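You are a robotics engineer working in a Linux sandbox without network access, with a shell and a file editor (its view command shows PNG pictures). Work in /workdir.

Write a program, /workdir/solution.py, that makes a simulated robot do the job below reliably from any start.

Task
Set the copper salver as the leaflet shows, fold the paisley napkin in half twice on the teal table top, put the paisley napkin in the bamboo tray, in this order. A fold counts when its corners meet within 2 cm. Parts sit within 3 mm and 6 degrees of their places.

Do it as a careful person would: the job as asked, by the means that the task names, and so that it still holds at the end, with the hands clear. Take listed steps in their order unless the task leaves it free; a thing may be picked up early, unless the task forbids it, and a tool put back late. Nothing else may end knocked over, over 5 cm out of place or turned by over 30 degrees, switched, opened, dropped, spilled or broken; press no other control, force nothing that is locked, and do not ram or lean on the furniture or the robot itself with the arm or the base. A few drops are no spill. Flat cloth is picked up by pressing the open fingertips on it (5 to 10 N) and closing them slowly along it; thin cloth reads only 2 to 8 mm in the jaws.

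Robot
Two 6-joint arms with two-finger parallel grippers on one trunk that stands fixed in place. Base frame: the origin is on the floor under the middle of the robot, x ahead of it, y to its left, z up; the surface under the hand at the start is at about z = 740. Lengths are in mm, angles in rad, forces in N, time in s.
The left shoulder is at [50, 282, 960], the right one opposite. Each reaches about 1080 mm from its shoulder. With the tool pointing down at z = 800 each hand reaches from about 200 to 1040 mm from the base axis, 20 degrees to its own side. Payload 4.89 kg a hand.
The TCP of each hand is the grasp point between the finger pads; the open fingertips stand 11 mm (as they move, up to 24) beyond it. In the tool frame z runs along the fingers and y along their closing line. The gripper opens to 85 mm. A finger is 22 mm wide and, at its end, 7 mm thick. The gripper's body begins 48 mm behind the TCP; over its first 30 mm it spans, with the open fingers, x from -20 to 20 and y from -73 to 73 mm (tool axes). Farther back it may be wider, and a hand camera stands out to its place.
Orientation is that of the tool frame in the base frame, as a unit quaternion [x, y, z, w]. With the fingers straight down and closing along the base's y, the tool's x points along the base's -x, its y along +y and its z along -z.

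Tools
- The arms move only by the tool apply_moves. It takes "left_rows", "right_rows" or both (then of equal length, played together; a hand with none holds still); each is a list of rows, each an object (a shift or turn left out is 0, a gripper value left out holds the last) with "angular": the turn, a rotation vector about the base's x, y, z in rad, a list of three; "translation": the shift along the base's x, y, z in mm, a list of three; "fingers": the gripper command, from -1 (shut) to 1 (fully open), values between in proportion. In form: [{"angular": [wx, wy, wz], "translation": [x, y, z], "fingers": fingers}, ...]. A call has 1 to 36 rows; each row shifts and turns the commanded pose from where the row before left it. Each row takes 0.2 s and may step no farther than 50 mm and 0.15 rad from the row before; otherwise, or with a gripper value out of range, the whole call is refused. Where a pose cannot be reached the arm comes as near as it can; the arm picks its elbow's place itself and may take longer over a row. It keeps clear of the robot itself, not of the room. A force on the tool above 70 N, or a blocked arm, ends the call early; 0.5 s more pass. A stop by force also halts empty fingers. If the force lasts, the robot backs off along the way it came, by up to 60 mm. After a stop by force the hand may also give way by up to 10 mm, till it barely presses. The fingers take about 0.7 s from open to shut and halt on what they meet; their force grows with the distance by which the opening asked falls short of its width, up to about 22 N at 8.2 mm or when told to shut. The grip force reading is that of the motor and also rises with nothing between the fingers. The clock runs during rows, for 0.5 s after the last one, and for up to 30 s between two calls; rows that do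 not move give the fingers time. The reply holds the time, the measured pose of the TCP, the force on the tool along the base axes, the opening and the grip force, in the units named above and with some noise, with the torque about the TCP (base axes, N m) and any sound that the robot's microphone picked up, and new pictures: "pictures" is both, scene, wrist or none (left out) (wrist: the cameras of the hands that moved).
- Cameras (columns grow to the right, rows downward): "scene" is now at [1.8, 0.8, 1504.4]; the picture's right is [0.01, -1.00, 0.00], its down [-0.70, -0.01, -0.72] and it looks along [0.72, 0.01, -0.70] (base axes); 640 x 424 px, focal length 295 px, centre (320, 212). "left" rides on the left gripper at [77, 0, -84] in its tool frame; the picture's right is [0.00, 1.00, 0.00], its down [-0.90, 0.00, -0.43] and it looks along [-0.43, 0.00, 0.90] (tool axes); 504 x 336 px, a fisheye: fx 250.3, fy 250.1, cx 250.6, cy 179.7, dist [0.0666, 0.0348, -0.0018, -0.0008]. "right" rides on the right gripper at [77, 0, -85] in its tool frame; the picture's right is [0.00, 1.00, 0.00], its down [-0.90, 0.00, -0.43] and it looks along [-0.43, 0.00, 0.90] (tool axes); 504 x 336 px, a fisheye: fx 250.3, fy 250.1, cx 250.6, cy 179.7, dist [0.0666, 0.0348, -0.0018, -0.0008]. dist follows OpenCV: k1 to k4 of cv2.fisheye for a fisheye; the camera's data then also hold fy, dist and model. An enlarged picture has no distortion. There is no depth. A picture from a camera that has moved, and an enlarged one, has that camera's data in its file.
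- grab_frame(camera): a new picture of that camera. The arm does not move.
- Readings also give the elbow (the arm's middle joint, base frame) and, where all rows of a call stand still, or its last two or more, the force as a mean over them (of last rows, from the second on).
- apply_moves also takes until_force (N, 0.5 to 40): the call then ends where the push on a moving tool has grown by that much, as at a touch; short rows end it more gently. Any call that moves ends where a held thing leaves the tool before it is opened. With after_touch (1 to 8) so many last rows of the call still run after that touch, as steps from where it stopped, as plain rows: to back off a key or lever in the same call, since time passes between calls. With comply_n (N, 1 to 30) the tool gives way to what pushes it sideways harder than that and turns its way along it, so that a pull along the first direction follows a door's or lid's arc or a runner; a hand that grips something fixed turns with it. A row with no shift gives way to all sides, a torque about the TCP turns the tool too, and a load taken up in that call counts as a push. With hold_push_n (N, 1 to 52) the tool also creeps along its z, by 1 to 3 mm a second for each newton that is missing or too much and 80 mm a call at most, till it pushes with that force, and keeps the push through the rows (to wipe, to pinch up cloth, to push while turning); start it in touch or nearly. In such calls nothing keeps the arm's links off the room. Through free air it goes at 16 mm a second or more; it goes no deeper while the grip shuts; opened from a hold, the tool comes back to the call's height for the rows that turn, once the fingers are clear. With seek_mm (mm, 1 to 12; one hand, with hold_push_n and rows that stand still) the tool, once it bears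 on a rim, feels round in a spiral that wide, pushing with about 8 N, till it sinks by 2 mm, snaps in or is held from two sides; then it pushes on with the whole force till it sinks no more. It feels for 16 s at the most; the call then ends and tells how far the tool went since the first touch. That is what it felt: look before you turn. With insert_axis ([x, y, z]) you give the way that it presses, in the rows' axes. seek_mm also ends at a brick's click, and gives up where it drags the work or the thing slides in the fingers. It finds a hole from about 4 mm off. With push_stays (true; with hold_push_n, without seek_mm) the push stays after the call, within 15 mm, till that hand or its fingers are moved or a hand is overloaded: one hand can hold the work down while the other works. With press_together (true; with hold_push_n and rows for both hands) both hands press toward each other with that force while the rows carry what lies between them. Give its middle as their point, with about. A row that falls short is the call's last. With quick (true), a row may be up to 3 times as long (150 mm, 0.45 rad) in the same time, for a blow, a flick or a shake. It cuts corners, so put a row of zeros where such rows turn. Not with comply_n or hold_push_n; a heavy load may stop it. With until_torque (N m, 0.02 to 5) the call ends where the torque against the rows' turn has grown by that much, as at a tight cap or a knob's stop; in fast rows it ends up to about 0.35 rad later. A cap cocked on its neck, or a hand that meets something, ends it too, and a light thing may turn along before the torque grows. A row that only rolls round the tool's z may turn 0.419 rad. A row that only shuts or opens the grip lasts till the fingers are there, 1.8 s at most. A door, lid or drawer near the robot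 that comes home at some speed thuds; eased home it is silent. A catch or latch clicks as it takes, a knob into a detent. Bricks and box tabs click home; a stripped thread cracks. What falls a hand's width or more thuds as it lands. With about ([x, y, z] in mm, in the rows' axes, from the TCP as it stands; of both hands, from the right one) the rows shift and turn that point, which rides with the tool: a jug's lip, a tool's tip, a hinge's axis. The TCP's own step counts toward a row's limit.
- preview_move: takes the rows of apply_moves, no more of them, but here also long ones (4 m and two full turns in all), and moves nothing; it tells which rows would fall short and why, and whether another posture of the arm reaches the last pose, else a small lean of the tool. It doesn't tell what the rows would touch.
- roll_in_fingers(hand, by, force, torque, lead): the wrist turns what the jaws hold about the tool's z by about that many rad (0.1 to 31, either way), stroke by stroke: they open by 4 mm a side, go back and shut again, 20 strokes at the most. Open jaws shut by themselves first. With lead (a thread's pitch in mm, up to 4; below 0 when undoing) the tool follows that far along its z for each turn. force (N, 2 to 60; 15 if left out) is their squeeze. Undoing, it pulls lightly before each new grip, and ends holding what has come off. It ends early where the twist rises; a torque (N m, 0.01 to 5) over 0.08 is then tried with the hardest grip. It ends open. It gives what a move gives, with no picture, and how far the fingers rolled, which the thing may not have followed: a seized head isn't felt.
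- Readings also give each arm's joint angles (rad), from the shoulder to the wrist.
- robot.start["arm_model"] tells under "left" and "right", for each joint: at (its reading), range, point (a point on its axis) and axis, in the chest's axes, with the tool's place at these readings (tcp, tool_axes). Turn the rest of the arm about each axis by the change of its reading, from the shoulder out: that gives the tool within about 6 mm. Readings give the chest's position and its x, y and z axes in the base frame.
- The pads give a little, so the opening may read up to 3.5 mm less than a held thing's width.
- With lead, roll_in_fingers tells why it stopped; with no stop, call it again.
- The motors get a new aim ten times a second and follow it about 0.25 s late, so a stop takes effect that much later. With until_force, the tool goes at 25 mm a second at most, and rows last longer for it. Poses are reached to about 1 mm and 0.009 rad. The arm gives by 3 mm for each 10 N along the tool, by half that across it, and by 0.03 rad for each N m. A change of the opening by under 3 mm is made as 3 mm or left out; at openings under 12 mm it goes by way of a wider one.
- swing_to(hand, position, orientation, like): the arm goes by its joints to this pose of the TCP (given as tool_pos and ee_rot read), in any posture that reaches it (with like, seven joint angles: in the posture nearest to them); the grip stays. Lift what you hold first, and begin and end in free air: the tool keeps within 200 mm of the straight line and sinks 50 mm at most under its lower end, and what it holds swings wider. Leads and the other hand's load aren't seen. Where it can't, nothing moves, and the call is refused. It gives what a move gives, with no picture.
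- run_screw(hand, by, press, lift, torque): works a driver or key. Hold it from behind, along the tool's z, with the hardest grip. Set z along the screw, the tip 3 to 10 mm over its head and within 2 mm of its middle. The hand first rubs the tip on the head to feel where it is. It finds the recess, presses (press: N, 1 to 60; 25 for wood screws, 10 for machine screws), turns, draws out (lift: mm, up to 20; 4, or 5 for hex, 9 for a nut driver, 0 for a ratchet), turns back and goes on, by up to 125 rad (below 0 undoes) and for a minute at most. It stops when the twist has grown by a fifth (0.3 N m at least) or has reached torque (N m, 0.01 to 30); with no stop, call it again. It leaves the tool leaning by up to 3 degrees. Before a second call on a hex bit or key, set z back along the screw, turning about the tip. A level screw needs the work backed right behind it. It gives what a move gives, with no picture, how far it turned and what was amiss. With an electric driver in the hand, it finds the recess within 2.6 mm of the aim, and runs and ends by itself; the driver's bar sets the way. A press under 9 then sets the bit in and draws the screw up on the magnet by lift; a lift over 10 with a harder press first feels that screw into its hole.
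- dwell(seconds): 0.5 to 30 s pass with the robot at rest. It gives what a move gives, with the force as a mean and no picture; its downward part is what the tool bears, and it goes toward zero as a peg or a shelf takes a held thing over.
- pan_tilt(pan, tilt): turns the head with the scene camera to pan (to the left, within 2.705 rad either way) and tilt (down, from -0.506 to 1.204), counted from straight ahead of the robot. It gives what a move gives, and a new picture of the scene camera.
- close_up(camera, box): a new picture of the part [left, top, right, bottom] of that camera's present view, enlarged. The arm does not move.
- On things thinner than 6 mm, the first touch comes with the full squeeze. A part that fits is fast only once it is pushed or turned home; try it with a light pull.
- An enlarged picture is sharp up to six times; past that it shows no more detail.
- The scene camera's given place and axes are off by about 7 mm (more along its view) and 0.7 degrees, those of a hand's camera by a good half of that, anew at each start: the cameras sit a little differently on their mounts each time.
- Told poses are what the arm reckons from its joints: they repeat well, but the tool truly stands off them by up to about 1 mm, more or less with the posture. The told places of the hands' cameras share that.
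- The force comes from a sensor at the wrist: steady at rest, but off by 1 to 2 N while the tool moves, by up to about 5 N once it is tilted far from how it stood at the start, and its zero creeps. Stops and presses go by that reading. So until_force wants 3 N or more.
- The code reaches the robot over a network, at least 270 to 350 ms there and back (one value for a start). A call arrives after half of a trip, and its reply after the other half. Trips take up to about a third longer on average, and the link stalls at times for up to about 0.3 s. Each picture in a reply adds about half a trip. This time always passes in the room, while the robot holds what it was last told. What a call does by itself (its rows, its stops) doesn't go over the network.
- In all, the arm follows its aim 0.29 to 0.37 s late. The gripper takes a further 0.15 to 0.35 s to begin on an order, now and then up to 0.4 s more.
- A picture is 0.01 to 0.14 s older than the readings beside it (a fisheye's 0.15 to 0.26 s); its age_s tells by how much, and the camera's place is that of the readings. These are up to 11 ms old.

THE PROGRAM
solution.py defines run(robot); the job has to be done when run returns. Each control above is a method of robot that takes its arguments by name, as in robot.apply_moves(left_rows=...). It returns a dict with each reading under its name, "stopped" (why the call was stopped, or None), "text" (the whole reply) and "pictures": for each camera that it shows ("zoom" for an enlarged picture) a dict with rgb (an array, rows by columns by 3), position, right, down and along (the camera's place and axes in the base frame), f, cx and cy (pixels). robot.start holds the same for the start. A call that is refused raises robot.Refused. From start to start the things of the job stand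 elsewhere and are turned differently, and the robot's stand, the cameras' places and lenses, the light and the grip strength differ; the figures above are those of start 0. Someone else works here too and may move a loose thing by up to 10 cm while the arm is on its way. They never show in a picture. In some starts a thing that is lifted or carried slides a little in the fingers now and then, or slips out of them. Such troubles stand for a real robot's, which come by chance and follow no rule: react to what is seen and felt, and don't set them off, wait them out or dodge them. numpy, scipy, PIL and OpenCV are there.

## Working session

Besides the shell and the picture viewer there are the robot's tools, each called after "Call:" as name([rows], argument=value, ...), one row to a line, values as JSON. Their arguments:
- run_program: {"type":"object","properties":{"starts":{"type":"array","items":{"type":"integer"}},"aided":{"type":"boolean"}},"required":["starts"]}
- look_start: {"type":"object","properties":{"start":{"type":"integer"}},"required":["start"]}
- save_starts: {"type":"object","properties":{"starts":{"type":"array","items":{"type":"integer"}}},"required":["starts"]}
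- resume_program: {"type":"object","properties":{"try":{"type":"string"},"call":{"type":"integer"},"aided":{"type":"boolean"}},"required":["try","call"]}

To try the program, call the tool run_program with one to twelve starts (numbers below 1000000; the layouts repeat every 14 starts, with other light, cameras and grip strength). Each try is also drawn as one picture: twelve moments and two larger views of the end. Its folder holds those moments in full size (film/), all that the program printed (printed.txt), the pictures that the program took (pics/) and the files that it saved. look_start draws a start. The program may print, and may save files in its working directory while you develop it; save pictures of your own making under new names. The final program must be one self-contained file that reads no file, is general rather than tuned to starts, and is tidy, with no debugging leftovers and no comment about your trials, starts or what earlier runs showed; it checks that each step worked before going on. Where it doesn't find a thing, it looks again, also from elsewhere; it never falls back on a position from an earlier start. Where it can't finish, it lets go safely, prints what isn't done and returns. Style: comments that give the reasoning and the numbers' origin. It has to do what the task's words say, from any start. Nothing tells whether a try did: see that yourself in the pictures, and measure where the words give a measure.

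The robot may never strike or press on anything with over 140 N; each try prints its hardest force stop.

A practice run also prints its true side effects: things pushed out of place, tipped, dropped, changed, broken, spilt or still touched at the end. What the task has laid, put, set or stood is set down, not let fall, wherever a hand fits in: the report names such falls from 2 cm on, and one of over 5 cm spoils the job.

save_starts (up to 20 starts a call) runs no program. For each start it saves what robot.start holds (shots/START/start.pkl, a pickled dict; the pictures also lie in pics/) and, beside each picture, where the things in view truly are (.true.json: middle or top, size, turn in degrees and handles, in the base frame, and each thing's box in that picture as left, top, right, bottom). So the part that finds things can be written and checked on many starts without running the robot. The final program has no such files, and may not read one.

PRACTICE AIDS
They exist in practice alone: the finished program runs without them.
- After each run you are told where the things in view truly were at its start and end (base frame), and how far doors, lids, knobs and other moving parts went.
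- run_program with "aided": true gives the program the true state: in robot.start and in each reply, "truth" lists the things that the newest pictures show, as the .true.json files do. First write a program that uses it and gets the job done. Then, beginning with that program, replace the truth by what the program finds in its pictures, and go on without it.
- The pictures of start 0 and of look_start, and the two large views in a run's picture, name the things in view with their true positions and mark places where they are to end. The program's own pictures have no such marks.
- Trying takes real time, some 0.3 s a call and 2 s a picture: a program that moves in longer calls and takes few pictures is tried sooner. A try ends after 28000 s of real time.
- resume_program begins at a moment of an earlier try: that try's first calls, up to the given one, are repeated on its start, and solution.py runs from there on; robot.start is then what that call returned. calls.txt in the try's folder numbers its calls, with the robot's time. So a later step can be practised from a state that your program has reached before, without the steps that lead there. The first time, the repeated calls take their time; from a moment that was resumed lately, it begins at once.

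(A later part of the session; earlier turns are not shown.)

```bash
cd /workdir && sed -n 1,260p src/e_tea.py
```

```text
# ---------------------------------------------------------------- the tea set: handling it

TEA = "left"                # the hand on the salver's side
CHECK = 0.33                # a rim that is there scores 0.4 to 0.85, chance alignments under 0.3


def posts(parts):
    """Parts as upright cylinders to keep clear of: rows of x, y, radius and top."""
    rows = [(0, 0, 0, 0)]
    for part in parts:
        kind, slant = part.kind, np.sin(part.tilt)
        if kind is LID:
            rows += [(*part.place[:2], 29, part.place[2] + 4 + 29 * slant),
                     (*(part.place + 20 * part.axis)[:2], 9, part.place[2] + 22)]
        else:
            rows += [(*end[:2], kind.radius, part.place[2] + kind.radius * slant) for end in (part.place, part.foot)]
        if kind is HOLDER and part.handle is None:
            rows.append((*part.place[:2], HANDLE, part.place[2]))
        elif kind is HOLDER:
            end = part.place + (HANDLE - 9) * part.handle
            rows.append((*end[:2], 9, end[2] + 2))
    return np.array(rows, float)


def gaps(points, obstacles):
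    """For every point and post: the level gap between them, and how far the post's top is higher."""
    return (length(points[..., None, :2] - obstacles[:, :2]) - obstacles[:, 2],
            obstacles[:, 3] - points[..., None, 2])


class TeaSet:
    """Sets the salver, one part at a time; each is looked at before, in and after the grip."""

    def __init__(self, rig, table, salver):
        self.rig, self.table, self.salver = rig, table, salver
        self.loose = []                 # parts as last seen
        self.seated = []                # the steps that are done
        self.seats = RINGS.copy()       # where the part in each ring stands, in the salver's frame
        self.leaflet = salver.middle[0] + 110       # its foot is 115 mm or more behind the salver's middle

    # -- where things are

    def pending(self):
        return [step for step in STEPS if step not in self.seated]

    def missing(self, kind):
        return sum(part.kind is kind for part in self.loose) < sum(one is kind for one, _ in self.pending())

    def in_place(self, kind, ring):
        """The Part as it would stand in this ring, or on the part that is in it."""
        offset = (RINGS if kind in (POT, HOLDER) else self.seats)[ring]
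        place = at(self.salver.spot(offset), TABLE + kind.seat + kind.rim)
        handle = at(heading(self.salver.yaw + HANDLE_TURN), 0) if kind is HOLDER else None
        return Part(kind, place, UP, handle)

    def others(self, part):
        return [one for one in self.loose if one is not part] + [self.in_place(*one) for one in self.seated]

    def watch_from(self, camera, height, yaw=0.0):
        """Bring the hand camera over a place, as near to looking straight down as reach allows."""
        for lean, back in lattice([-0.3, -0.1, 0.1], [0]).tolist() + lattice([0.1], np.arange(25, 300, 25)).tolist():
            rotation = pointing_down(yaw, lean)
            place = at(camera - [back, 0], TABLE + height) - rotation @ CAMERA
            if place[0] < self.leaflet - 60 and reachable(TEA, place, rotation):
                return self.rig.travel({TEA: (place, rotation)}, width=OPEN)
        raise Trouble("no place to look from is in reach")

    def seek_salver(self, view):
        """Score and Salver from a wide search in one view."""
        grid = level_grid(self.salver.middle - 240, self.salver.middle + 240, TABLE + 8, 4)
        _, middle, yaw = best_rectangle(is_copper(view.sample(grid)), grid, 2 * SALVER_HALF)
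        return fit_salver([view], Salver(middle, yaw), 18)

    def measure_salver(self):
        """From straight above, where all four edges show alike."""
        for offset in ((-20, 0), (-20, 0), (-90, 0), (-20, 0)):
            self.watch_from(self.salver.middle + offset, 265)
            view = self.rig.look(TEA)
            score, salver = max(fit_salver([view], self.salver, 6), self.seek_salver(view), key=lambda one: one[0])
            moved = length(salver.middle - self.salver.middle)
            if score > 0.25:
                self.salver = salver
            if score > 0.45 and moved < 25:
                return view
        raise Trouble("the salver was not found")

    def salver_has_moved(self):
        """With a part in the jaws half of the edge is hidden: too little to measure it by, but
        enough to notice that someone has put the salver elsewhere."""
        view = self.rig.look(TEA)
        score, _ = fit_salver([view], self.salver, 6)
        wide_score, wide = self.seek_salver(view) if score < 0.25 else (0, None)
        return wide_score > max(score + 0.1, 0.3) and length(wide.middle - self.salver.middle) > 20

    def survey(self, doubtful):
        """Find the salver and all loose parts, from further places while some are missing.
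        From this height a part that leans on the salver's edge, and so is a few mm higher, passes
        for one that stands; those of a doubtful kind are therefore examined."""
        views = [self.measure_salver()]
        middle = self.salver.middle
        low = np.array([self.table.near - 90, middle[1] - 300])
        high = np.array([middle[0] + 150, self.table.left + 60])
        for offsets in ([(-80, 190), (-170, 130), (-150, -40)], [(-230, -90), (-240, 190), (-30, 230), (-30, 20)]):
            for offset in offsets:
                self.watch_from(middle + offset, 330)
                views.append(self.rig.look(TEA))
            self.loose = []
            found = [(score, kind, place, view) for kind in KINDS if self.missing(kind)
                     for score, place, view in round_things(views, kind, low, high)]
            for score, kind, place, view in sorted(found, key=lambda one: -one[0]):
                if score > 0.28 and self.missing(kind) and self.is_free(place):
                    part = Part(kind, place, UP, find_handle(view, place, UP) if kind is HOLDER else None)
                    self.loose += filter(None, [self.examine(kind, place + 5 * UP) if kind is doubtful else part])
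            if not any(map(self.missing, KINDS)):
                return
        for kind in KINDS:
            strays = self.strays(kind, views, low, high)
            while self.missing(kind) and (part := next(strays, None)):
                self.loose.append(part)

    def strays(self, kind, views, low, high):
        """Parts of a kind that do not stand on the table, as after a slip: they may sit on the
        part that they belong on, lean on something, or, the tall glasses, lie on their side."""
        for ring in [ring for one, ring in self.pending() if one is kind and any(ring == own for _, own in self.seated)]:
            yield from filter(None, [self.examine(kind, self.in_place(kind, ring).place)])
        for _, place, yaw in rims_on_edge(views, low, high)[:3] if kind is GLASS else []:
            close = self.views_round(place, 95)
            score, part = max((fit_fallen(close, place, yaw + way) for way in (0, np.pi)), key=lambda one: one[0])
            if score > 0.27:        # the flanks are faint: about 0.4 for a glass, under 0.2 for anything else
                yield part
        tried = []
        for _, place, _ in sorted((one for view in views for one in round_things([view], kind, low, high, 1.5)),
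                                  key=lambda one: -one[0]):
            if len(tried) < 4 and self.is_free(place) and all(length(place - other) > 25 for other in tried):
                tried.append(place)
                part = self.examine(kind, place)
                if part and self.is_free(part.place):
                    yield part

    def is_free(self, place):
        """Two rims cannot be nearer than 50 mm, unless one part sits on the other."""
        return all(length((place - part.place)[:2]) > 44 for part in self.others(None))

    def views_round(self, place, radius):
        """Close views of a ball, from above and from two sides."""
        views = []
        for offset in ((-15, 0), (-50, 60), (-50, -60)):
            self.watch_from(place[:2] + offset, max(225, place[2] - TABLE + 170))
            views.append(self.rig.look_closely(TEA, place, radius))
        return views

    def examine(self, kind, guess):
        """The full pose of a part near a guess; None if it is not there."""
        views = self.views_round(guess, 75)
        circles = round_things(views[:1], kind, guess[:2] - 60, guess[:2] + 60, 1.5)
        starts = [views[0].point(views[0].pixel(place), guess[2]) for _, place, _ in circles[:2]] or [guess]
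        fits = [fit_leaning(kind, views[1:], start, 6) for start in starts]
        # Upright on the table, on the salver's floor or in its seat is far likelier than leaning.
        for height in {0, 4, kind.seat}:
            for start in starts:
                start = views[0].point(views[0].pixel(start), TABLE + height + kind.rim)
                score, part = fit_standing(kind, views[1:], start, 6)
                fits.append((score + 0.03, part))
        score, part = max(fits, key=lambda one: one[0])
        if score < CHECK + 0.03 or not any(looks_like(kind, view, part.place, part.axis) for view in views):
            return None
        if kind is HOLDER:
            handles = [find_handle(view, part.place, part.axis) for view in views]
            part.handle = next((one for one in handles if one is not None), None)
        return part

    # -- planning

    def clearance(self, places, rotations, width, obstacles):
        """The least gap between the gripper and its surroundings in each pose; -99 out of reach."""
        points = places[..., None, :] + gripper_points(width) @ np.swapaxes(rotations, -1, -2)
        level, under = gaps(points, obstacles)
        room = np.maximum(level, -under).min((-1, -2))
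        floor = TABLE + 12 * (self.salver.distance(points[..., :2]) < 3)
        room = np.minimum(room, 5 * (points[..., 2] - floor).min(-1))
        room = np.minimum(room, (self.leaflet + 0.25 * (points[..., 2] - TABLE) - points[..., 0]).min(-1))
        return np.where(reachable(TEA, places, rotations) & reachable(TEA, places + 75 * UP, rotations), room, -99)

    def plan_grip(self, part, goal):
        """The tool's orientations for taking a part and for setting it down at the goal.

        The wrist may lean about the closing line, which adds reach and keeps the pads upright.
        Room round the fingers counts most; then little turning and little lean.
        """
        kind, obstacles = part.kind, posts(self.others(part))
        yaws = np.linspace(-np.pi, np.pi, 72, endpoint=False)
        tipped = leaning(part.axis)
        take, put = part.foot + kind.grip * part.axis, goal.foot + kind.grip * UP
        best = (-np.inf, None, None)
        for lean in (0.0, 0.15, 0.3, 0.45, 0.6):
            first = np.array([pointing_down(yaw, lean) for yaw in yaws])
            second, pairs = first, lattice(range(72), range(72))
            cost = 1.0 * abs(wrapped(yaws[pairs[:, 1]] - self.salver.yaw))
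            if kind is HOLDER:      # the handle settles the turn, and must stay clear of the fingers
                handle = bearing(tipped.T @ part.handle)
                second, pairs = turn([0, 0, bearing(goal.handle) - handle]) @ first, np.tile(np.arange(72), (2, 1)).T
                askew = np.arcsin(abs(np.sin(yaws - handle)))
                cost = np.where(askew < 0.75, 8 * askew, 200)
            first = tipped @ first
            taking = self.clearance(take, first, kind.width + 16, obstacles)[pairs[:, 0]]
            putting = self.clearance(put, second, kind.width + 14, obstacles)[pairs[:, 1]]
            swing = abs(roll_of(TEA, take, first)[pairs[:, 0]] - roll_of(TEA, put, second)[pairs[:, 1]])
            worth = np.minimum(taking, 14) + np.minimum(putting, 8) - 1.5 * swing - 12 * lean - cost
            worth += 5 * np.minimum(np.minimum(taking, putting), 0)
            i, j = pairs[worth.argmax()]
            best = max(best, (worth.max(), first[i], second[j]), key=lambda one: one[0])
        if best[0] < -60:
            raise Trouble(f"there is no room or no reach to handle the {kind.name}")
        return best[1:]

    def plan_carry(self, part, goal, last):
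        """Poses that carry the held part to over its goal, with the tool ending in orientation last.

        A part may slide down in the fingers by as much as they overlap it, so it is carried
        that much higher than whatever lies on the way. A fall does less harm from low down, so of
        several curves over the table the lowest and shortest is taken.
        """
        rig, kind = self.rig, part.kind
        start, first = rig.place(TEA), rig.rotation(TEA)
        overlap = kind.top - kind.grip + fingertip(kind.width)
        rim = np.array([at(spot, 0) for spot in kind.radius * heading(np.arange(12) * np.pi / 6)] + [np.zeros(3)])
        body = part.foot - overlap * part.axis + rim @ leaning(part.axis).T
        if kind is HOLDER:
            body = np.vstack([body, part.foot + (17 - overlap) * part.axis + HANDLE * part.handle])
        shape = np.vstack([gripper_points(kind.width), (body - start) @ first])
        end = goal.foot - last @ first.T @ (part.foot - start)
        ends = rig.legs(TEA, [(end, last)])
        share = np.linspace(0, 1, 3 + int(max(length(end - start) / 15, length(np.diff(ends[:, 3:], axis=0)[0]) / 0.12)))
        turns = np.array([turn(one[3:6]) @ pointing_down(one[6]) for one in np.linspace(*ends, len(share))])
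        obstacles, share = posts(self.others(part)), share[:, None]
        best = (np.inf, None)
        for bend in lattice(steps(240, 60), steps(240, 60)) * min(1.0, length((end - start)[:2]) / 150):
            track = start[:2] + share * (end - start)[:2] + 2 * share * (1 - share) * bend
            points = np.c_[track, np.zeros(len(track))][:, None] + shape @ np.swapaxes(turns, 1, 2)
            level, under = gaps(points, obstacles)
            height = np.maximum(np.where(level < 9, under, 0).max((1, 2)), TABLE + 12 - points[..., 2].min(1)) + 3
            height = ndimage.maximum_filter1d(height, 3)
            places = np.c_[track, height]
            brink = np.maximum(self.table.near + 60 - track[:, 0], track[:, 1] - self.table.left + 60)
            stray = np.maximum(self.salver.middle[1] - 150 - track[:, 1], points[..., 0].max(1) - self.leaflet)
            cost = height - TABLE - kind.grip + 3 * np.maximum(np.maximum(brink, stray), 0)
            cost = (cost + 1000 * ~reachable(TEA, places, turns)).mean() * (50 + length(np.diff(track, axis=0)).sum())
            best = min(best, (cost, places), key=lambda one: one[0])
        return list(zip(best[1], turns))

    # -- doing

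    def recheck(self, part, span):
        """Measure a part afresh from where the hand is; Trouble if it is not within span mm."""
        view = self.rig.look_closely(TEA, part.place, 56)
        score, seen = fit_standing(part.kind, [view], part.place, span, part.axis)
        # Close by, the fingers and their mirror image spoil the colours; a clear rim is proof enough.
        if score < (CHECK if looks_like(part.kind, view, seen.place, seen.axis) else 0.5):
            raise Trouble(f"the {part.kind.name} is no longer where it was seen")
```

```bash
cd /workdir && sed -n 261,500p src/e_tea.py
```

```text
        part.place = seen.place
        return view

    def take(self, part, goal):
        """Grip a part; returns the orientation in which the tool is to set it down."""
        rig, kind = self.rig, part.kind
        if kind is HOLDER:
            self.watch_from(part.place[:2] - [40, 0], 225)
            view = self.recheck(part, 8)
            handle = find_handle(view, part.place, part.axis)
            part.handle = handle if handle is not None else part.handle
            if part.handle is None:
                raise Trouble("the handle of a glass holder was not seen")
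        first, last = self.plan_grip(part, goal)
        rise = kind.top - kind.grip + 36        # the fingertips stop 12 mm or more over the part
        rig.travel({TEA: (at(part.place, CLEAR), first)}, width=kind.width + 16)
        self.recheck(part, 8)
        rig.go(TEA, part.foot + (kind.grip + rise) * part.axis, first, step=20)
        view = self.recheck(part, 5)
        if kind is HOLDER and find_handle(view, part.place, part.axis, part.handle) is None:
            raise Trouble("the glass holder has been turned")
        rig.go(TEA, part.foot + (kind.grip + rise) * part.axis, first)
        row = {"translation": (-part.axis * rise / 10).tolist()}
        if rig.play({TEA: [row] * 10}, until_force=5):
            raise Trouble(f"the fingers met something on their way round the {kind.name}")
        self.recheck(part, 4)
        rig.jaws([TEA], 0)
        if abs(rig.width(TEA) - kind.width) > 5:
            raise Trouble(f"the jaws closed to {rig.width(TEA):.0f} mm, which is not the {kind.name}")
        jaws = rig.rotation(TEA)[:, 1]          # they have pushed the part to their middle
        part.place = part.place - jaws * (jaws @ (part.foot + kind.grip * part.axis - rig.place(TEA)))
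        return last

    def shift_held(self, part, action):
        """Do a move with a part in the jaws, keeping track of where the part is."""
        rig = self.rig
        before, old = rig.place(TEA), rig.rotation(TEA)
        try:
            result = action()
        finally:
            change = rig.rotation(TEA) @ old.T
            part.place, part.axis = rig.place(TEA) + change @ (part.place - before), change @ part.axis
            part.handle = None if part.handle is None else change @ part.handle
            if "left the tool" in (rig.now["stopped"] or "") or rig.width(TEA) < 0.6 * part.kind.width:
                raise Lost(f"the {part.kind.name} slipped out of the fingers")
        return result

    def measure_held(self, part):
        """Where the part really is in the jaws; if the picture is unclear, the reckoning stands."""
        view = self.rig.look_closely(TEA, part.place - 6 * UP, 50)
        score, seen = fit_held(view, part, self.rig.rotation(TEA)[:, 1])
        if score < (0.25 if part.kind is LID else CHECK):
            return
        slid = length(seen.place - part.place) > 4
        part.place, part.axis = seen.place, seen.axis
        handle = find_handle(view, part.place, part.axis, part.handle) if part.kind is HOLDER else None
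        # Closing jaws turn a holder by up to 4 degrees, and this view is no better than that.
        if handle is not None and (slid or handle @ part.handle > np.cos(np.radians(7))):
            part.handle = handle if slid else unit(handle + part.handle)

    def align(self, part, goal, nudge):
        """Move the held part, at its present height, upright and straight over the goal."""
        change = leaning(part.axis).T if part.tilt > 0.035 else np.eye(3)
        if part.kind is HOLDER:
            change = turn([0, 0, wrapped(bearing(goal.handle) - bearing(change @ part.handle))]) @ change
        foot = part.foot if part.tilt > 0.035 else part.place - part.kind.rim * UP
        place = at(goal.foot[:2] + nudge, foot[2]) + change @ (self.rig.place(TEA) - foot)
        self.shift_held(part, lambda: self.rig.go(TEA, place, change @ self.rig.rotation(TEA), step=10))

    def carry(self, part, goal, last):
        rig = self.rig
        self.shift_held(part, lambda: rig.go(TEA, rig.place(TEA) + 12 * UP, step=10))
        way = self.plan_carry(part, goal, last)
        self.shift_held(part, lambda: rig.move({TEA: way}, step=25))

    def lower(self, part, goal, nudge=(0, 0)):
        """Lower the held part till it bears; says whether that is at the height of the goal.
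        If not, it is lifted again."""
        rig = self.rig
        for _ in range(2):
            self.measure_held(part)
            large = length((part.foot - goal.foot)[:2]) > 6 or part.tilt > 0.06
            self.align(part, goal, nudge)
            if not large:
                break
        # The deepest seat, a holder, takes a glass by 30 mm; the rings and the pot take 7 mm.
        entry = goal.foot[2] + (30 if part.kind is GLASS else 7)
        if part.foot[2] > entry + 5:
            self.shift_held(part, lambda: rig.sink(TEA, part.foot[2] - entry - 4, 4, 4))
        if not rig.now["stopped"]:
            self.shift_held(part, lambda: rig.sink(TEA, part.foot[2] - goal.foot[2] + 5, 1.2, 4))
        if part.foot[2] > goal.foot[2] + 3:
            self.measure_held(part)         # it may only have slid in the fingers
        if part.foot[2] < goal.foot[2] + 3:
            return True
        self.shift_held(part, lambda: rig.go(TEA, rig.place(TEA) + max(5, entry + 6 - part.foot[2]) * UP, step=6))
        return False

    def put(self, part, goal, last):
        """Carry the held part to its place and seat it; failing that, take it back."""
        origin, first = copy.copy(part), self.rig.rotation(TEA)
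        self.carry(part, goal, last)
        # Every seat has 1.5 to 2 mm of play. If the foot stays up on its edge, feel round it.
        for nudge in [np.zeros(2)] * 2 + list(2.2 * heading(np.radians([0, 180, 60, 240, 120, 300]))):
            if self.salver_has_moved():
                break
            if self.lower(part, goal, nudge):
                return
        if origin.tilt < 0.06 and self.salver.distance(origin.place[:2]) > 40:
            self.carry(part, origin, first)
            self.lower(part, origin)
        raise Trouble(f"the {part.kind.name} does not go into its seat")

    def let_go(self, kind):
        """Set down whatever is held, open only a little among the other parts, and rise."""
        rig = self.rig
        if rig.now[TEA + "_grip_force"] > 8 and rig.width(TEA) > 8 and not rig.now["stopped"]:
            rig.sink(TEA, rig.place(TEA)[2] - TABLE - 26, 2, 4)
        if rig.width(TEA) > 8:
            rig.jaws([TEA], max(rig.width(TEA), kind.width + 14))
        rig.go(TEA, at(rig.place(TEA), max(CLEAR, rig.place(TEA)[2] + 35)), step=15, strict=False)

    def stand_up(self, glass):
        """Stand a fallen glass on a free spot of the table, to be taken from there as usual.

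        It is gripped round its straight body, 44 mm wide, where its weight has no lever. The tool
        leans over from the rim's side, so that a quarter turn leaves it leaning the other way.
        """
        rig, obstacles = self.rig, posts(self.others(glass))
        spots = level_grid((self.table.near + 70, self.salver.middle[1] - 90),
                           (self.salver.middle[0] - 140, self.table.left - 70), TABLE + GLASS.rim, 15).reshape(-1, 3)
        room = np.minimum(gaps(spots, obstacles)[0].min(-1), 80)
        goal = Part(GLASS, spots[(room - 0.1 * length(spots - glass.foot)).argmax()], UP)
        changes = turn(steps(3, 0.1)[:, None] * UP) @ leaning(glass.axis).T
        plans = []
        for lean, camera in lattice([0.75, 0.6, 0.45], [0, np.pi]):
            first = turn(bearing(glass.axis) * UP) @ turn([0, lean, 0]) @ pointing_down(camera)
            hold = 38 * glass.axis - 10 * first[:, 2]       # 10 mm back keeps the palm off the rim
            take, put, last = glass.foot + hold, goal.foot + changes @ hold, changes @ first
            room = np.minimum(self.clearance(take, first, 70, obstacles), self.clearance(put, last, 70, obstacles))
            outward = (last[:, :2, 2] * heading(arm_plane(TEA, put, last)[0])).sum(-1)     # spares the wrist's range
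            worth = np.minimum(room, 12) + 4 * lean + outward - abs(roll_of(TEA, take, first) - roll_of(TEA, put, last))
            plans.append((worth.max(), take, first, last[worth.argmax()]))
        worth, take, first, last = max(plans, key=lambda one: one[0])
        if worth < -8:
            raise Trouble("there is no room or no reach to stand the fallen glass up")
        try:
            rig.travel({TEA: (take + 50 * UP, first)}, width=70)
            if rig.sink(TEA, 50, 4, 5):
                raise Trouble("the fingers met something on their way round the fallen glass")
            rig.jaws([TEA], 0)
            if abs(rig.width(TEA) - 44) > 6:
                raise Trouble(f"the jaws closed to {rig.width(TEA):.0f} mm, which is not the fallen glass")
            self.carry(glass, goal, last)
        finally:
            self.let_go(GLASS)

    def inspect(self, kind, ring):
        """With the hand empty: (is the part well in its place, the Part as seen or None)."""
        self.measure_salver()
        goal = self.in_place(kind, ring)
        view = self.rig.look_closely(TEA, goal.place, 56)
        score, part = fit_standing(kind, [view], goal.place, 6)
        if kind is HOLDER:
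            part.handle = find_handle(view, part.place, UP)
        if score < CHECK + 0.07 or not is_seated(part, goal):
            part = self.examine(kind, goal.place)
        return part is not None and is_seated(part, goal), part

    def review(self):
        """A mishap may have knocked what was in place; what is seen out of its seat is loose again."""
        topmost = {ring: kind for kind, ring in self.seated}
        for ring, kind in topmost.items():
            if all(length(part.place[:2] - self.salver.spot(RINGS[ring])) > 30 for part in self.loose):
                done, part = self.inspect(kind, ring)
                if part and not done:
                    self.seated.remove((kind, ring))
                    self.loose.append(part)

    def set_part(self, kind, ring):
        """Bring the nearest part of a kind to a ring, or onto the part that stands there."""
        there = [part for part in self.loose if part.kind is kind]
        if not there:
            raise Trouble(f"no loose {kind.name} was found")
        part = min(there, key=lambda one: length(one.place[:2] - self.salver.spot(RINGS[ring])))
        if part.tilt > 1.2:
            return self.stand_up(part)
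        for last in (False, False, True):
            try:
                goal = self.in_place(kind, ring)
                self.put(part, goal, self.take(part, goal))
            finally:
                self.let_go(kind)
            self.loose = [one for one in self.loose if one is not part]
            done, part = self.inspect(kind, ring)
            if done:
                break
            if last or part is None:
                raise Trouble(f"the {kind.name} does not sit as it should")
            print(f"Again: the {kind.name} does not sit as it should")
        if kind in (POT, HOLDER):       # it is within the ring's play of the middle, and the picture is good to 1 mm
            self.seats[ring] = ((part.place[:2] - self.salver.middle) @ level_turn(self.salver.yaw) + RINGS[ring]) / 2
        self.seated.append((kind, ring))

    def set_all(self):
        problem, tries = None, Counter()
        while self.pending():
            kind, ring = self.pending()[0]
            tries[kind, ring] += 1
            if tries[kind, ring] > 8:
                raise problem or Trouble("the salver's parts do not stay in place")
            try:
                self.survey(kind if problem else None)
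                if problem:
                    self.review()
                problem = None
                self.set_part(*self.pending()[0])
            except Trouble as trouble:
                problem = trouble
                print(f"Again: {problem}")


def is_seated(part, goal):
    """Inside the task's 3 mm and 6 degrees, with a margin for the measurement."""
    turned = 0.0
    if part.kind is HOLDER:
        turned = np.inf if part.handle is None else abs(wrapped(bearing(part.handle) - bearing(goal.handle)))
    return length((part.place - goal.place)[:2]) < 2.8 and abs(part.place - goal.place)[2] < 3.5 \
        and part.tilt < np.radians(4) and turned < np.radians(3.5)
```

```bash
cd /workdir && cat src/f_cloth.py
```

```text
# ---------------------------------------------------------------- the napkin: what it looks like

FLAT, HALF = 341.0, 168.0       # the napkin's side, and what a fold with its round crease leaves of it
BORDER = 19.0                   # from the hem to the blue band of the print
TRAY, TRAY_RIM, TRAY_FLOOR = 245.0, 28.0, 5.0       # the tray's side, and its heights over the table
CORNERS = np.array([[-1, 1], [-1, -1], [1, -1], [1, 1]])    # near left, near right, far right, far left


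def rectangle(middle, size, yaw=0.0):
    return middle + (CORNERS * np.array(size) / 2) @ level_turn(yaw).T


def extent(corners):
    """A four-cornered outline's length from near to far, and its width."""
    return length(CORNERS.T @ corners) / 2


def is_spread(corners):
    return bool(extent(corners).min() > (FLAT + HALF) / 2)


def facing(corners):
    """An outline's yaw, as the mean over its four sides."""
    ahead, left = CORNERS.T @ corners
    return float(bearing(ahead + [left[1], -left[0]]))


def within(corners, places, margin=0.0):
    """Which places lie in a rectangular outline, widened by the margin."""
    local = (places[..., :2] - corners.mean(0)) @ level_turn(facing(corners))
    return (abs(local) < extent(corners) / 2 + margin).all(-1)


def is_teal(rgb):
    """Teal has as much green in it as blue; the napkin's blue has far less."""
    return (coolness(rgb) > 0.1) & (rgb[..., 1] > 0.6 * rgb[..., 2] + 0.4 * rgb[..., 0])


def is_bamboo(rgb):
    return (blueness(rgb) < -0.085) & (redness(rgb) < 0.18)


def patch_with_most(mask, marks):
    """The connected part of a mask that holds most of the marks; none if that is under 80."""
    labels, _ = ndimage.label(mask)
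    votes = np.bincount(labels[marks & mask], minlength=1)
    return (labels == votes.argmax()) & (votes.max() >= 80)


def cloth_points(view, grid, tray):
    """The points of a 1 mm grid that the napkin covers, and those of the blue band on its top layer.

    The napkin is the pale patch with blue on it. Glare takes half of the colour out of the teal,
    so pale is what lies less than 40 % of the way from the napkin's own cream to the teal. Where
    the tray is, the same goes for the way to the bamboo's yellow.
    """
    rgb = view.sample(grid)
    cloth = band = np.zeros(grid.shape[:2], bool)
    if is_teal(rgb).any():
        table = np.median(rgb[is_teal(rgb)], 0)
        lit = rgb.max(-1) > 0.55 * table[1]         # unlike the black fingers
        blue = ndimage.binary_opening((blueness(rgb) > blueness(table) + 0.055) & (redness(rgb) > -0.4) & lit)
        band = blue & patch_with_most(ndimage.binary_dilation(blue, iterations=6), blue)    # 12 mm bridges its dots
    if band.any():
        cream = ground_colour(rgb[ndimage.binary_dilation(band, iterations=5)])
        pale = (redness(rgb) > 0.6 * redness(cream) + 0.4 * redness(table)) & lit
        wood = is_bamboo(rgb) & within(tray, grid, 25)
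        if wood.any():
            yellow = blueness(rgb) < 0.6 * blueness(cream) + 0.4 * np.median(blueness(rgb[wood]))
            pale &= ~(yellow & (redness(rgb) < 0.18) & within(tray, grid, 25))
        cloth = patch_with_most(ndimage.binary_opening(ndimage.binary_closing(blue | pale, iterations=3), iterations=2), band)
    return grid[cloth][:, :2], grid[band][:, :2]


def outermost(points, direction):
    return points[np.argsort(points @ direction)[-3:]].mean(0)


def outline_of(points, like, near, far):
    """The four corners of a patch, in the order that fits an earlier outline best. It was sought
    between two values of x; a side that is cut off there gets the length that it had before."""
    yaw = np.radians(cv2.minAreaRect(points.astype(np.float32))[2])
    corners = np.array([outermost(points, way) for way in CORNERS @ level_turn(yaw).T])
    corners = min((np.roll(corners, count, 0) for count in range(4)),
                  key=lambda one: abs(extent(one) - extent(like)).sum() + 60 * abs(wrapped(facing(one) - facing(like))))
    for end, other in ((0, 3), (3, 0), (1, 2), (2, 1)):
        side = unit(corners[end] - corners[other])
        if (corners[end, 0] < near + 6 and side[0] < -0.7) or (corners[end, 0] > far - 6 and side[0] > 0.7):
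            corners[end] = corners[other] + side * length(like[end] - like[other])
    return corners


# ---------------------------------------------------------------- the napkin: handling it

CLOTH = "right"             # the hand on the tray's side
OVERHANG = 24.0             # the cloth is stiff enough to stand out so far; at 35 mm it hangs down
GAP = 4.0                   # between the fingertips and the table's brink as they take the overhang
TILT = np.radians(60)       # of the tool from the vertical as they do; more is out of the wrist's range
APART = 132.0               # the least distance at which the two hands can work side by side


def tip_pose(side, tip, tilt, yaw=0.0):
    """The pose that has the shut fingertips at a place, pointing down and ahead by the tilt.
    The jaws close over and under the cloth, and the camera is out of the way to that side."""
    rotation = turn([0, 0, yaw]) @ turn([0, -tilt, 0]) @ pointing_down(-SIDE[side] * np.pi / 2)
    return tip - fingertip(0) * rotation[:, 2], rotation


class Napkin:
    """Folds the napkin and lays it in the tray.

    A pinch from above leaves a ruck that spoils a fold. So an edge is slid a little over the
    table's brink, taken by its faces, and laid over like a page, the rest staying on the table.
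    """

    def __init__(self, rig, table, salver, middle, tray):
        self.rig, self.brink, self.salver = rig, table.near, salver
        self.corners = rectangle(middle, (FLAT, FLAT))      # the outlines as last seen
        self.tray = rectangle(tray, (TRAY, TRAY))

    # -- where things are

    def watch(self, corners, spare):
        """Bring the camera over an outline. Turned to the right, it has a wide view along x that
        is free of the fingers from 10 degrees right of the vertical to 36 degrees left of it."""
        low, high = corners.min(0) - spare, corners.max(0) + spare
        height = max(260, (high[1] - low[1]) / 0.9)
        rotation = pointing_down(np.pi / 2)
        place = at(low + [100, 0.19 * height], TABLE + height) - rotation @ CAMERA
        self.rig.travel({CLOTH: (within_reach(CLOTH, place, rotation), rotation), "left": parked("left")}, width=OPEN)

    def measure_brink(self):
        """The x of the table's near edge, from straight above, where its front face is hidden."""
        for aside, span in ((0, 70), (-200, 150)):
            middle = np.array([self.brink, self.corners[:, 1].mean() + aside])
            self.watch(rectangle(middle, (110, 110)), 35)
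            grid = level_grid(middle - [span, 60], middle + [span, 170], TABLE, 0.5)
            profile = np.median(redness(self.rig.look(CLOTH).sample(grid)), 1)
            teal = profile < np.median(profile[:20]) - 0.08
            if teal.sum() > 8 and np.median(profile[:20]) > -0.08:
                self.brink = float(grid[teal.argmax(), 0, 0])
                return
        raise Trouble("the table's edge was not seen")

    def measure_tray(self):
        for spare in (35, 35, 110, 35):
            self.watch(self.tray, spare)
            before = self.tray.mean(0)
            grid = level_grid(before - 300, before + 300, TABLE + TRAY_RIM, 3)
            score, middle, yaw = best_rectangle(is_bamboo(self.rig.look(CLOTH).sample(grid)), grid, (TRAY, TRAY), 25)
            if score > 0.3:
                self.tray = rectangle(middle, (TRAY, TRAY), yaw)
            if score > 0.55 and length(middle - before) < 30:
                return
        raise Trouble("the tray was not found")

    def measure(self, expected):
        """Find the napkin's outline, which should be about the expected one; returns the points
        of its blue band. The floor is as pale as the napkin, and so is the leaflet, which may
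        touch it as it lies at first; so the search keeps between the two."""
        near, far = self.brink + 3, self.brink + (FLAT - 6 if is_spread(expected) else 600)
        self.corners = expected
        for spare in (35, 35, 110, 35):
            self.watch(self.corners, spare)
            before = self.corners.mean(0)
            view = self.rig.look_closely(CLOTH, at(before, TABLE), extent(expected).max() * 0.6 + 2 * spare - 30)
            grid = level_grid((near, before[1] - 330), (far, before[1] + 330), TABLE + 2)
            points, band = cloth_points(view, grid, self.tray)
            if len(points):
                self.corners = outline_of(points, expected, near, far)
                if length(self.corners.mean(0) - before) < 25 and abs(extent(self.corners) - extent(expected)).max() < 30:
                    return band
        raise Trouble("the napkin was not found in the shape that it should have")

    def far_corner(self, hand, expected, height):
        """While a hand holds the near edge up, its camera sees the far corner on its side.
        The reckoning is good to 1 cm, so what seems to lie much further off is something else."""
        view = self.rig.look_closely(hand, at(expected, TABLE), 80)
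        points, _ = cloth_points(view, level_grid(expected - 70, expected + 70, TABLE + height), self.tray)
        corner = outermost(points, [1, SIDE[hand]]) if len(points) else expected
        return corner if length(corner - expected) < 30 else expected

    def lane(self, wanted, right, left):
        """The y nearest to the wanted one that leaves so much room to the tray and to the salver."""
        low = self.tray[:, 1].max() + right
        high = rectangle(self.salver.middle, 2 * SALVER_HALF, self.salver.yaw)[:, 1].min() - left
        return float(np.clip(wanted, low, high)) if low < high else (low + high) / 2

    def squared(self, near, y):
        """The outline as it would lie square to the table, with its near edge at that x. The napkin
        is cut a degree askew; spread out, its edges matter, as both corners must overhang alike."""
        corners = self.corners - self.corners.mean(0)
        yaw = bearing(corners[3] - corners[2]) - np.pi / 2 if is_spread(corners) else facing(corners)
        corners = corners @ level_turn(yaw)
        return corners + [near - corners[:2, 0].mean(), y]

    # -- sliding

    def drag(self, aim, beyond=0):
        """Slide the napkin under pressing fingertips till its outline is the aim, and look.

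        It clings to itself more than to the table, so folded layers go together under one open
        hand. Spread out it would wrinkle, so both hands draw it, near its sides. They press so
        many mm beyond their usual spots.
        """
        rig, corners = self.rig, self.corners
        yaw, middle = facing(corners), corners.mean(0)
        swing, way = wrapped(facing(aim) - yaw), aim.mean(0) - middle
        if is_spread(corners):
            inset = beyond + (OVERHANG + 25 if way[0] < 5 else FLAT / 2)
            spots = {hand: (corner + level_turn(yaw) @ [inset, -25 * SIDE[hand]], yaw - SIDE[hand] * np.pi / 2)
                     for hand, corner in zip(SIDE, corners)}
            width, push = 0, 6
        else:
            spots, width, push = {CLOTH: (middle + [beyond, 0], -swing / 2)}, OPEN, 8
        # The push is taken up at 16 mm a second, so the fingertips start only 8 mm up.
        height = TABLE + TRAY_FLOOR * within(self.tray, middle) + fingertip(width) + 8
        rig.travel({hand: (at(spot, height), pointing_down(own)) for hand, (spot, own) in spots.items()}, width=width)
        shares = np.linspace(0, 1, 3 + int(max(length(way) / 8, abs(swing) / 0.07)))
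        rows = {}
        for hand, (spot, _) in spots.items():
            track = [share * way + level_turn(share * swing) @ (spot - middle) for share in shares]
            rows[hand] = [{"translation": [*step, 0], "angular": [0, 0, swing * shares[1]]}
                          for step in np.diff(track, axis=0).tolist()] + [STILL]
        rig.play({hand: [STILL] * 5 for hand in spots}, hold_push_n=push)
        place, rotation = rig.place(CLOTH)[:2], rig.rotation(CLOTH)
        rig.play(rows, hold_push_n=push)
        # Even if that was stopped, the napkin has gone as far as the hand has.
        expected = rig.place(CLOTH)[:2] + (corners - place) @ (rig.rotation(CLOTH) @ rotation.T)[:2, :2].T
        self.withdraw(spots, [45 * UP])
        self.measure(expected)

    def withdraw(self, hands, offsets):
        ways = {hand: [(self.rig.place(hand) + offset, None) for offset in offsets] for hand in hands}
        with suppress(Lost):        # cloth that clung to the fingers has dropped off, as it should
            self.rig.move(ways, step=10, strict=False)

    def turn_left(self, quarters, y):
        """Turn the folded napkin so that another side faces the robot, all of it on the table."""
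        self.corners = np.roll(self.corners, quarters, 0)
        self.drag(self.squared(self.brink + 12, y))

    def slide_to_brink(self, y, overhang):
        """A push of a few mm is lost in the cloth's give, so too much overhang is taken well back.
        Fingertips that slid over the cloth would do so again, so each try presses another spot."""
        for beyond in (0, 8, 16, 4, 12, 20, 0):
            miss = self.squared(self.brink - overhang, y) - self.corners
            if abs(miss[:2, 0].mean()) < 4 and abs(miss[:2, 0]).max() < 6 and abs(miss[:2, 1].mean()) < 15 \
                    and abs(miss[3, 1] - miss[0, 1]) < 12:
                return
            self.drag(self.squared(self.brink - (5 if miss[:2, 0].mean() > 4 else overhang), y), beyond)
        raise Trouble("the napkin does not slide to the table's edge")

    # -- lifting

    def holds(self, hand):
        """Empty jaws shut to under 0.9 mm; one layer of the cloth reads 1.5 mm or more."""
        return 1.1 < self.rig.width(hand) < 25

    def take_edge(self, y, overhang, grips, width):
        """Slide the napkin to the brink at that y and shut the jaws over and under its overhang.
        From its outline, grips gives each hand's camera side and y. Returns the fingertips' places."""
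        rig = self.rig
        for _ in range(3):
            self.slide_to_brink(y, overhang)
            tips = {hand: (side, np.array([self.brink - GAP, own, TABLE - 1]))
                    for hand, (side, own) in grips(self.corners).items()}
            ways = {hand: [tip_pose(side, tip + [-30, 0, 90], TILT / 2), tip_pose(side, tip - [40, 0, 0], TILT)]
                    for hand, (side, tip) in tips.items()}
            rig.travel({hand: way[0] for hand, way in ways.items()}, width=width)
            rig.move({hand: way[1:] for hand, way in ways.items()}, step=30)
            rig.move({hand: [tip_pose(side, tip, TILT)] for hand, (side, tip) in tips.items()}, step=10)
            rig.jaws(tips, 0)
            if all(map(self.holds, tips)):
                return {hand: tip for hand, (_, tip) in tips.items()}
            print("Again: the jaws missed the napkin's edge")
            rig.jaws(tips, width)
            rig.move({hand: way[::-1] for hand, way in ways.items()}, step=15, strict=False)
            self.measure(self.corners)
        raise Trouble("the napkin's edge was not caught")

    def let_go(self, hands, ahead):
        """Open, and wipe the hem that stands in the jaws down in the direction ahead; a wide stroke
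        of the fingers would ruck the top layer. If a step was cut short with the cloth held up or
        at the brink, it is first laid on the table, far enough in not to slide off."""
        rig = self.rig
        places = {hand: rig.place(hand) for hand in hands if self.holds(hand)}
        if any(place[2] > TABLE + 60 or place[0] < self.brink + 10 for place in places.values()):
            rig.move({hand: [(at(place, max(place[2], TABLE + 60)), None),
                             (np.array([max(place[0], self.brink + 130), place[1], TABLE + 60]), None)]
                      for hand, place in places.items()}, step=15, strict=False)
        rig.jaws(hands, min(map(rig.width, hands)) + 12)
        self.withdraw(hands, [at(35 * ahead, 10), at(35 * ahead, 60)])

    def attempt(self, hands, ahead, action):
        """Do something with the cloth in the jaws and let go. If it is cut short, as by a slip,
        it is begun anew, provided that the napkin has fallen back into the shape that it had."""
        for last in (False, False, True):
            try:
                try:
                    return action()
                finally:
                    self.let_go(hands, ahead)
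            except Trouble as trouble:
                if last:
                    raise
                print(f"Again: {trouble}")
                self.measure(self.corners)

    def lay_over(self, y):
        """Lay the near edge on the far one, with the napkin's middle at that y. Returns the far
        corners, as they were seen before the top layer hid them."""
        first = is_spread(self.corners)
        inset = 16 if first else 22         # a finger is 22 mm wide; the strip's two hems may differ by 6 mm

        def grips(corners):
            left = corners[0, 1] - inset
            return {"left": ("left", left), "right": ("right", min(corners[1, 1] + inset, left - APART))}

        def follow(places, marks):
            """Marks are the fingertips' offsets from their places, and the share of the tilt left."""
            self.rig.move({hand: [tip_pose(hand, places[hand] + mark[:3], mark[3] * TILT) for mark in marks]
                           for hand in SIDE}, step=15, strict=False)

        # The strip's lower layer stands out 4 mm further than is seen from above.
        tips = self.take_edge(y, OVERHANG, grips, 55) if first else self.take_edge(y, OVERHANG - 4, grips, 65)
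        held, far = dict(zip(SIDE, self.corners)), dict(zip(SIDE, self.corners[::-1]))
        # Up and a little back: that draws the far edge 106 mm nearer, into easy reach, and leaves
        # the lifted half taut. The strip's far corner on the right is its crease, 12 mm high.
        follow(tips, np.array([(-10, 0, 25, 0.85), (-28, 0, 70, 0.6), (-47, 0, 125, 0.45), (23, 0, 150, 0.3)]))
        far = {hand: self.far_corner(hand, far[hand] - [106, 0], 2 if first or hand == "left" else 12) for hand in SIDE}
        # Then over and down, aiming short by the cloth in the jaws. The cloth hangs straight, so
        # a slope of 45 degrees lays it without slack; the hands stop 24 mm up, too high to crumple
        # it. They keep their distance; of the strip's corners, the left ones are the napkin's own.
        # As measured, one layer runs straighter to the jaws than two do and so needs them further
        # ahead, and the left corners curl a little inwards.
        further, curl = (21, 3) if first else (9, 3)
        aside = np.mean([far[hand][1] - held[hand][1] for hand in (SIDE if first else ["left"])]) + curl
        ends = {hand: np.array([far[hand][0] - (tip[0] - held[hand][0]) + further, tip[1], TABLE])
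                for hand, tip in tips.items()}
        follow(ends, np.array([(-160, 0.2 * aside, 135, 0.15), (-103, 0.7 * aside, 100, 0),
                               (-60, aside, 60, 0), (-26, aside, 24, 0)]))
        return far

    def fold(self, y):
        """Fold, and check by the blue band that the top layer's corners lie on those under them."""
        first = is_spread(self.corners)
        far = self.attempt(SIDE, heading(0.0), lambda: self.lay_over(y))
        band = self.measure(np.array([far["left"] - [HALF, 0], far["right"] - [HALF, 0], far["right"], far["left"]]))
        for hand in SIDE if first else ["left"]:
            outward = level_turn(facing(self.corners)) @ [1, SIDE[hand]]
            apart = length(outermost(band, outward) + BORDER * outward - far[hand])
            if apart > 20 + 5:      # the task's 2 cm, and this measurement's error
                raise Trouble(f"the fold's corners lie {apart:.0f} mm apart")

    def fold_once(self):
        self.measure_brink()
        self.measure_tray()
        self.measure(self.corners)
        # The strip's corners will sweep 20 mm past its ends as it is turned.
        self.fold(self.lane(self.corners[:, 1].mean(), FLAT / 2 + 45, FLAT / 2 + 45))

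    def fold_again(self):
        y = self.lane(self.corners[:, 1].mean(), FLAT / 2 + 45, FLAT / 2 + 45)
        self.turn_left(1, y)
        # Near the robot's middle both arms reach; each camera stands out 100 mm to the side.
        self.fold(self.lane(np.clip(y, -120, -20), HALF / 2 + 100, HALF / 2 + 100))

    def carry(self, y):
        """Held by its open edge, the corners cannot shift. Hanging free it would fan out, so it
        is drawn low, round to the right and over the tray's left rim, with its crease trailing.
        Returns the outline that it should then have."""
        tip = self.take_edge(y, OVERHANG, lambda corners: {CLOTH: ("left", corners[:, 1].mean())}, 75)[CLOTH]
        yaw = facing(self.tray) + np.pi / 2
        end = self.tray.mean(0) - 45 * heading(yaw)     # the hem falls 40 mm beyond the fingertips
        marks = [(tip + [-10, 0, 25], 0.9, 0), (tip + [10, 0, 110], 0.7, 0.1)]
        marks += [(at(end + back * heading(yaw), TABLE + z), share, yaw)
                  for back, z, share in ((230, 110, 0.5), (150, 80, 0.5), (40, 69, 0.3), (0, TRAY_FLOOR + 18, 0))]
        self.rig.move({CLOTH: [tip_pose("left", place, share * TILT, own) for place, share, own in marks]},
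                      step=15, strict=False)
        return rectangle(self.tray.mean(0), extent(self.corners), yaw)

    def lay_in_tray(self):
        self.measure_tray()
        for quarters in (2, 0, 0, 0):       # the second fold left the open edge on the far side
            if within(self.tray, self.corners.mean(0), -45):
                self.drag(rectangle(self.tray.mean(0), extent(self.corners), facing(self.tray) + np.pi / 2))
            else:
                y = self.lane(self.corners[:, 1].mean(), HALF / 2 + 130, HALF / 2 + 50)
                self.turn_left(quarters, y)
                self.measure(self.attempt([CLOTH], heading(facing(self.tray) - np.pi / 2), lambda: self.carry(y)))
            self.measure_tray()
            if within(self.tray, self.corners, -5).all():       # the wall is 5 mm thick
                return
            print("Again: the napkin does not lie wholly in the tray")
        raise Trouble("the napkin does not lie wholly in the tray")
```

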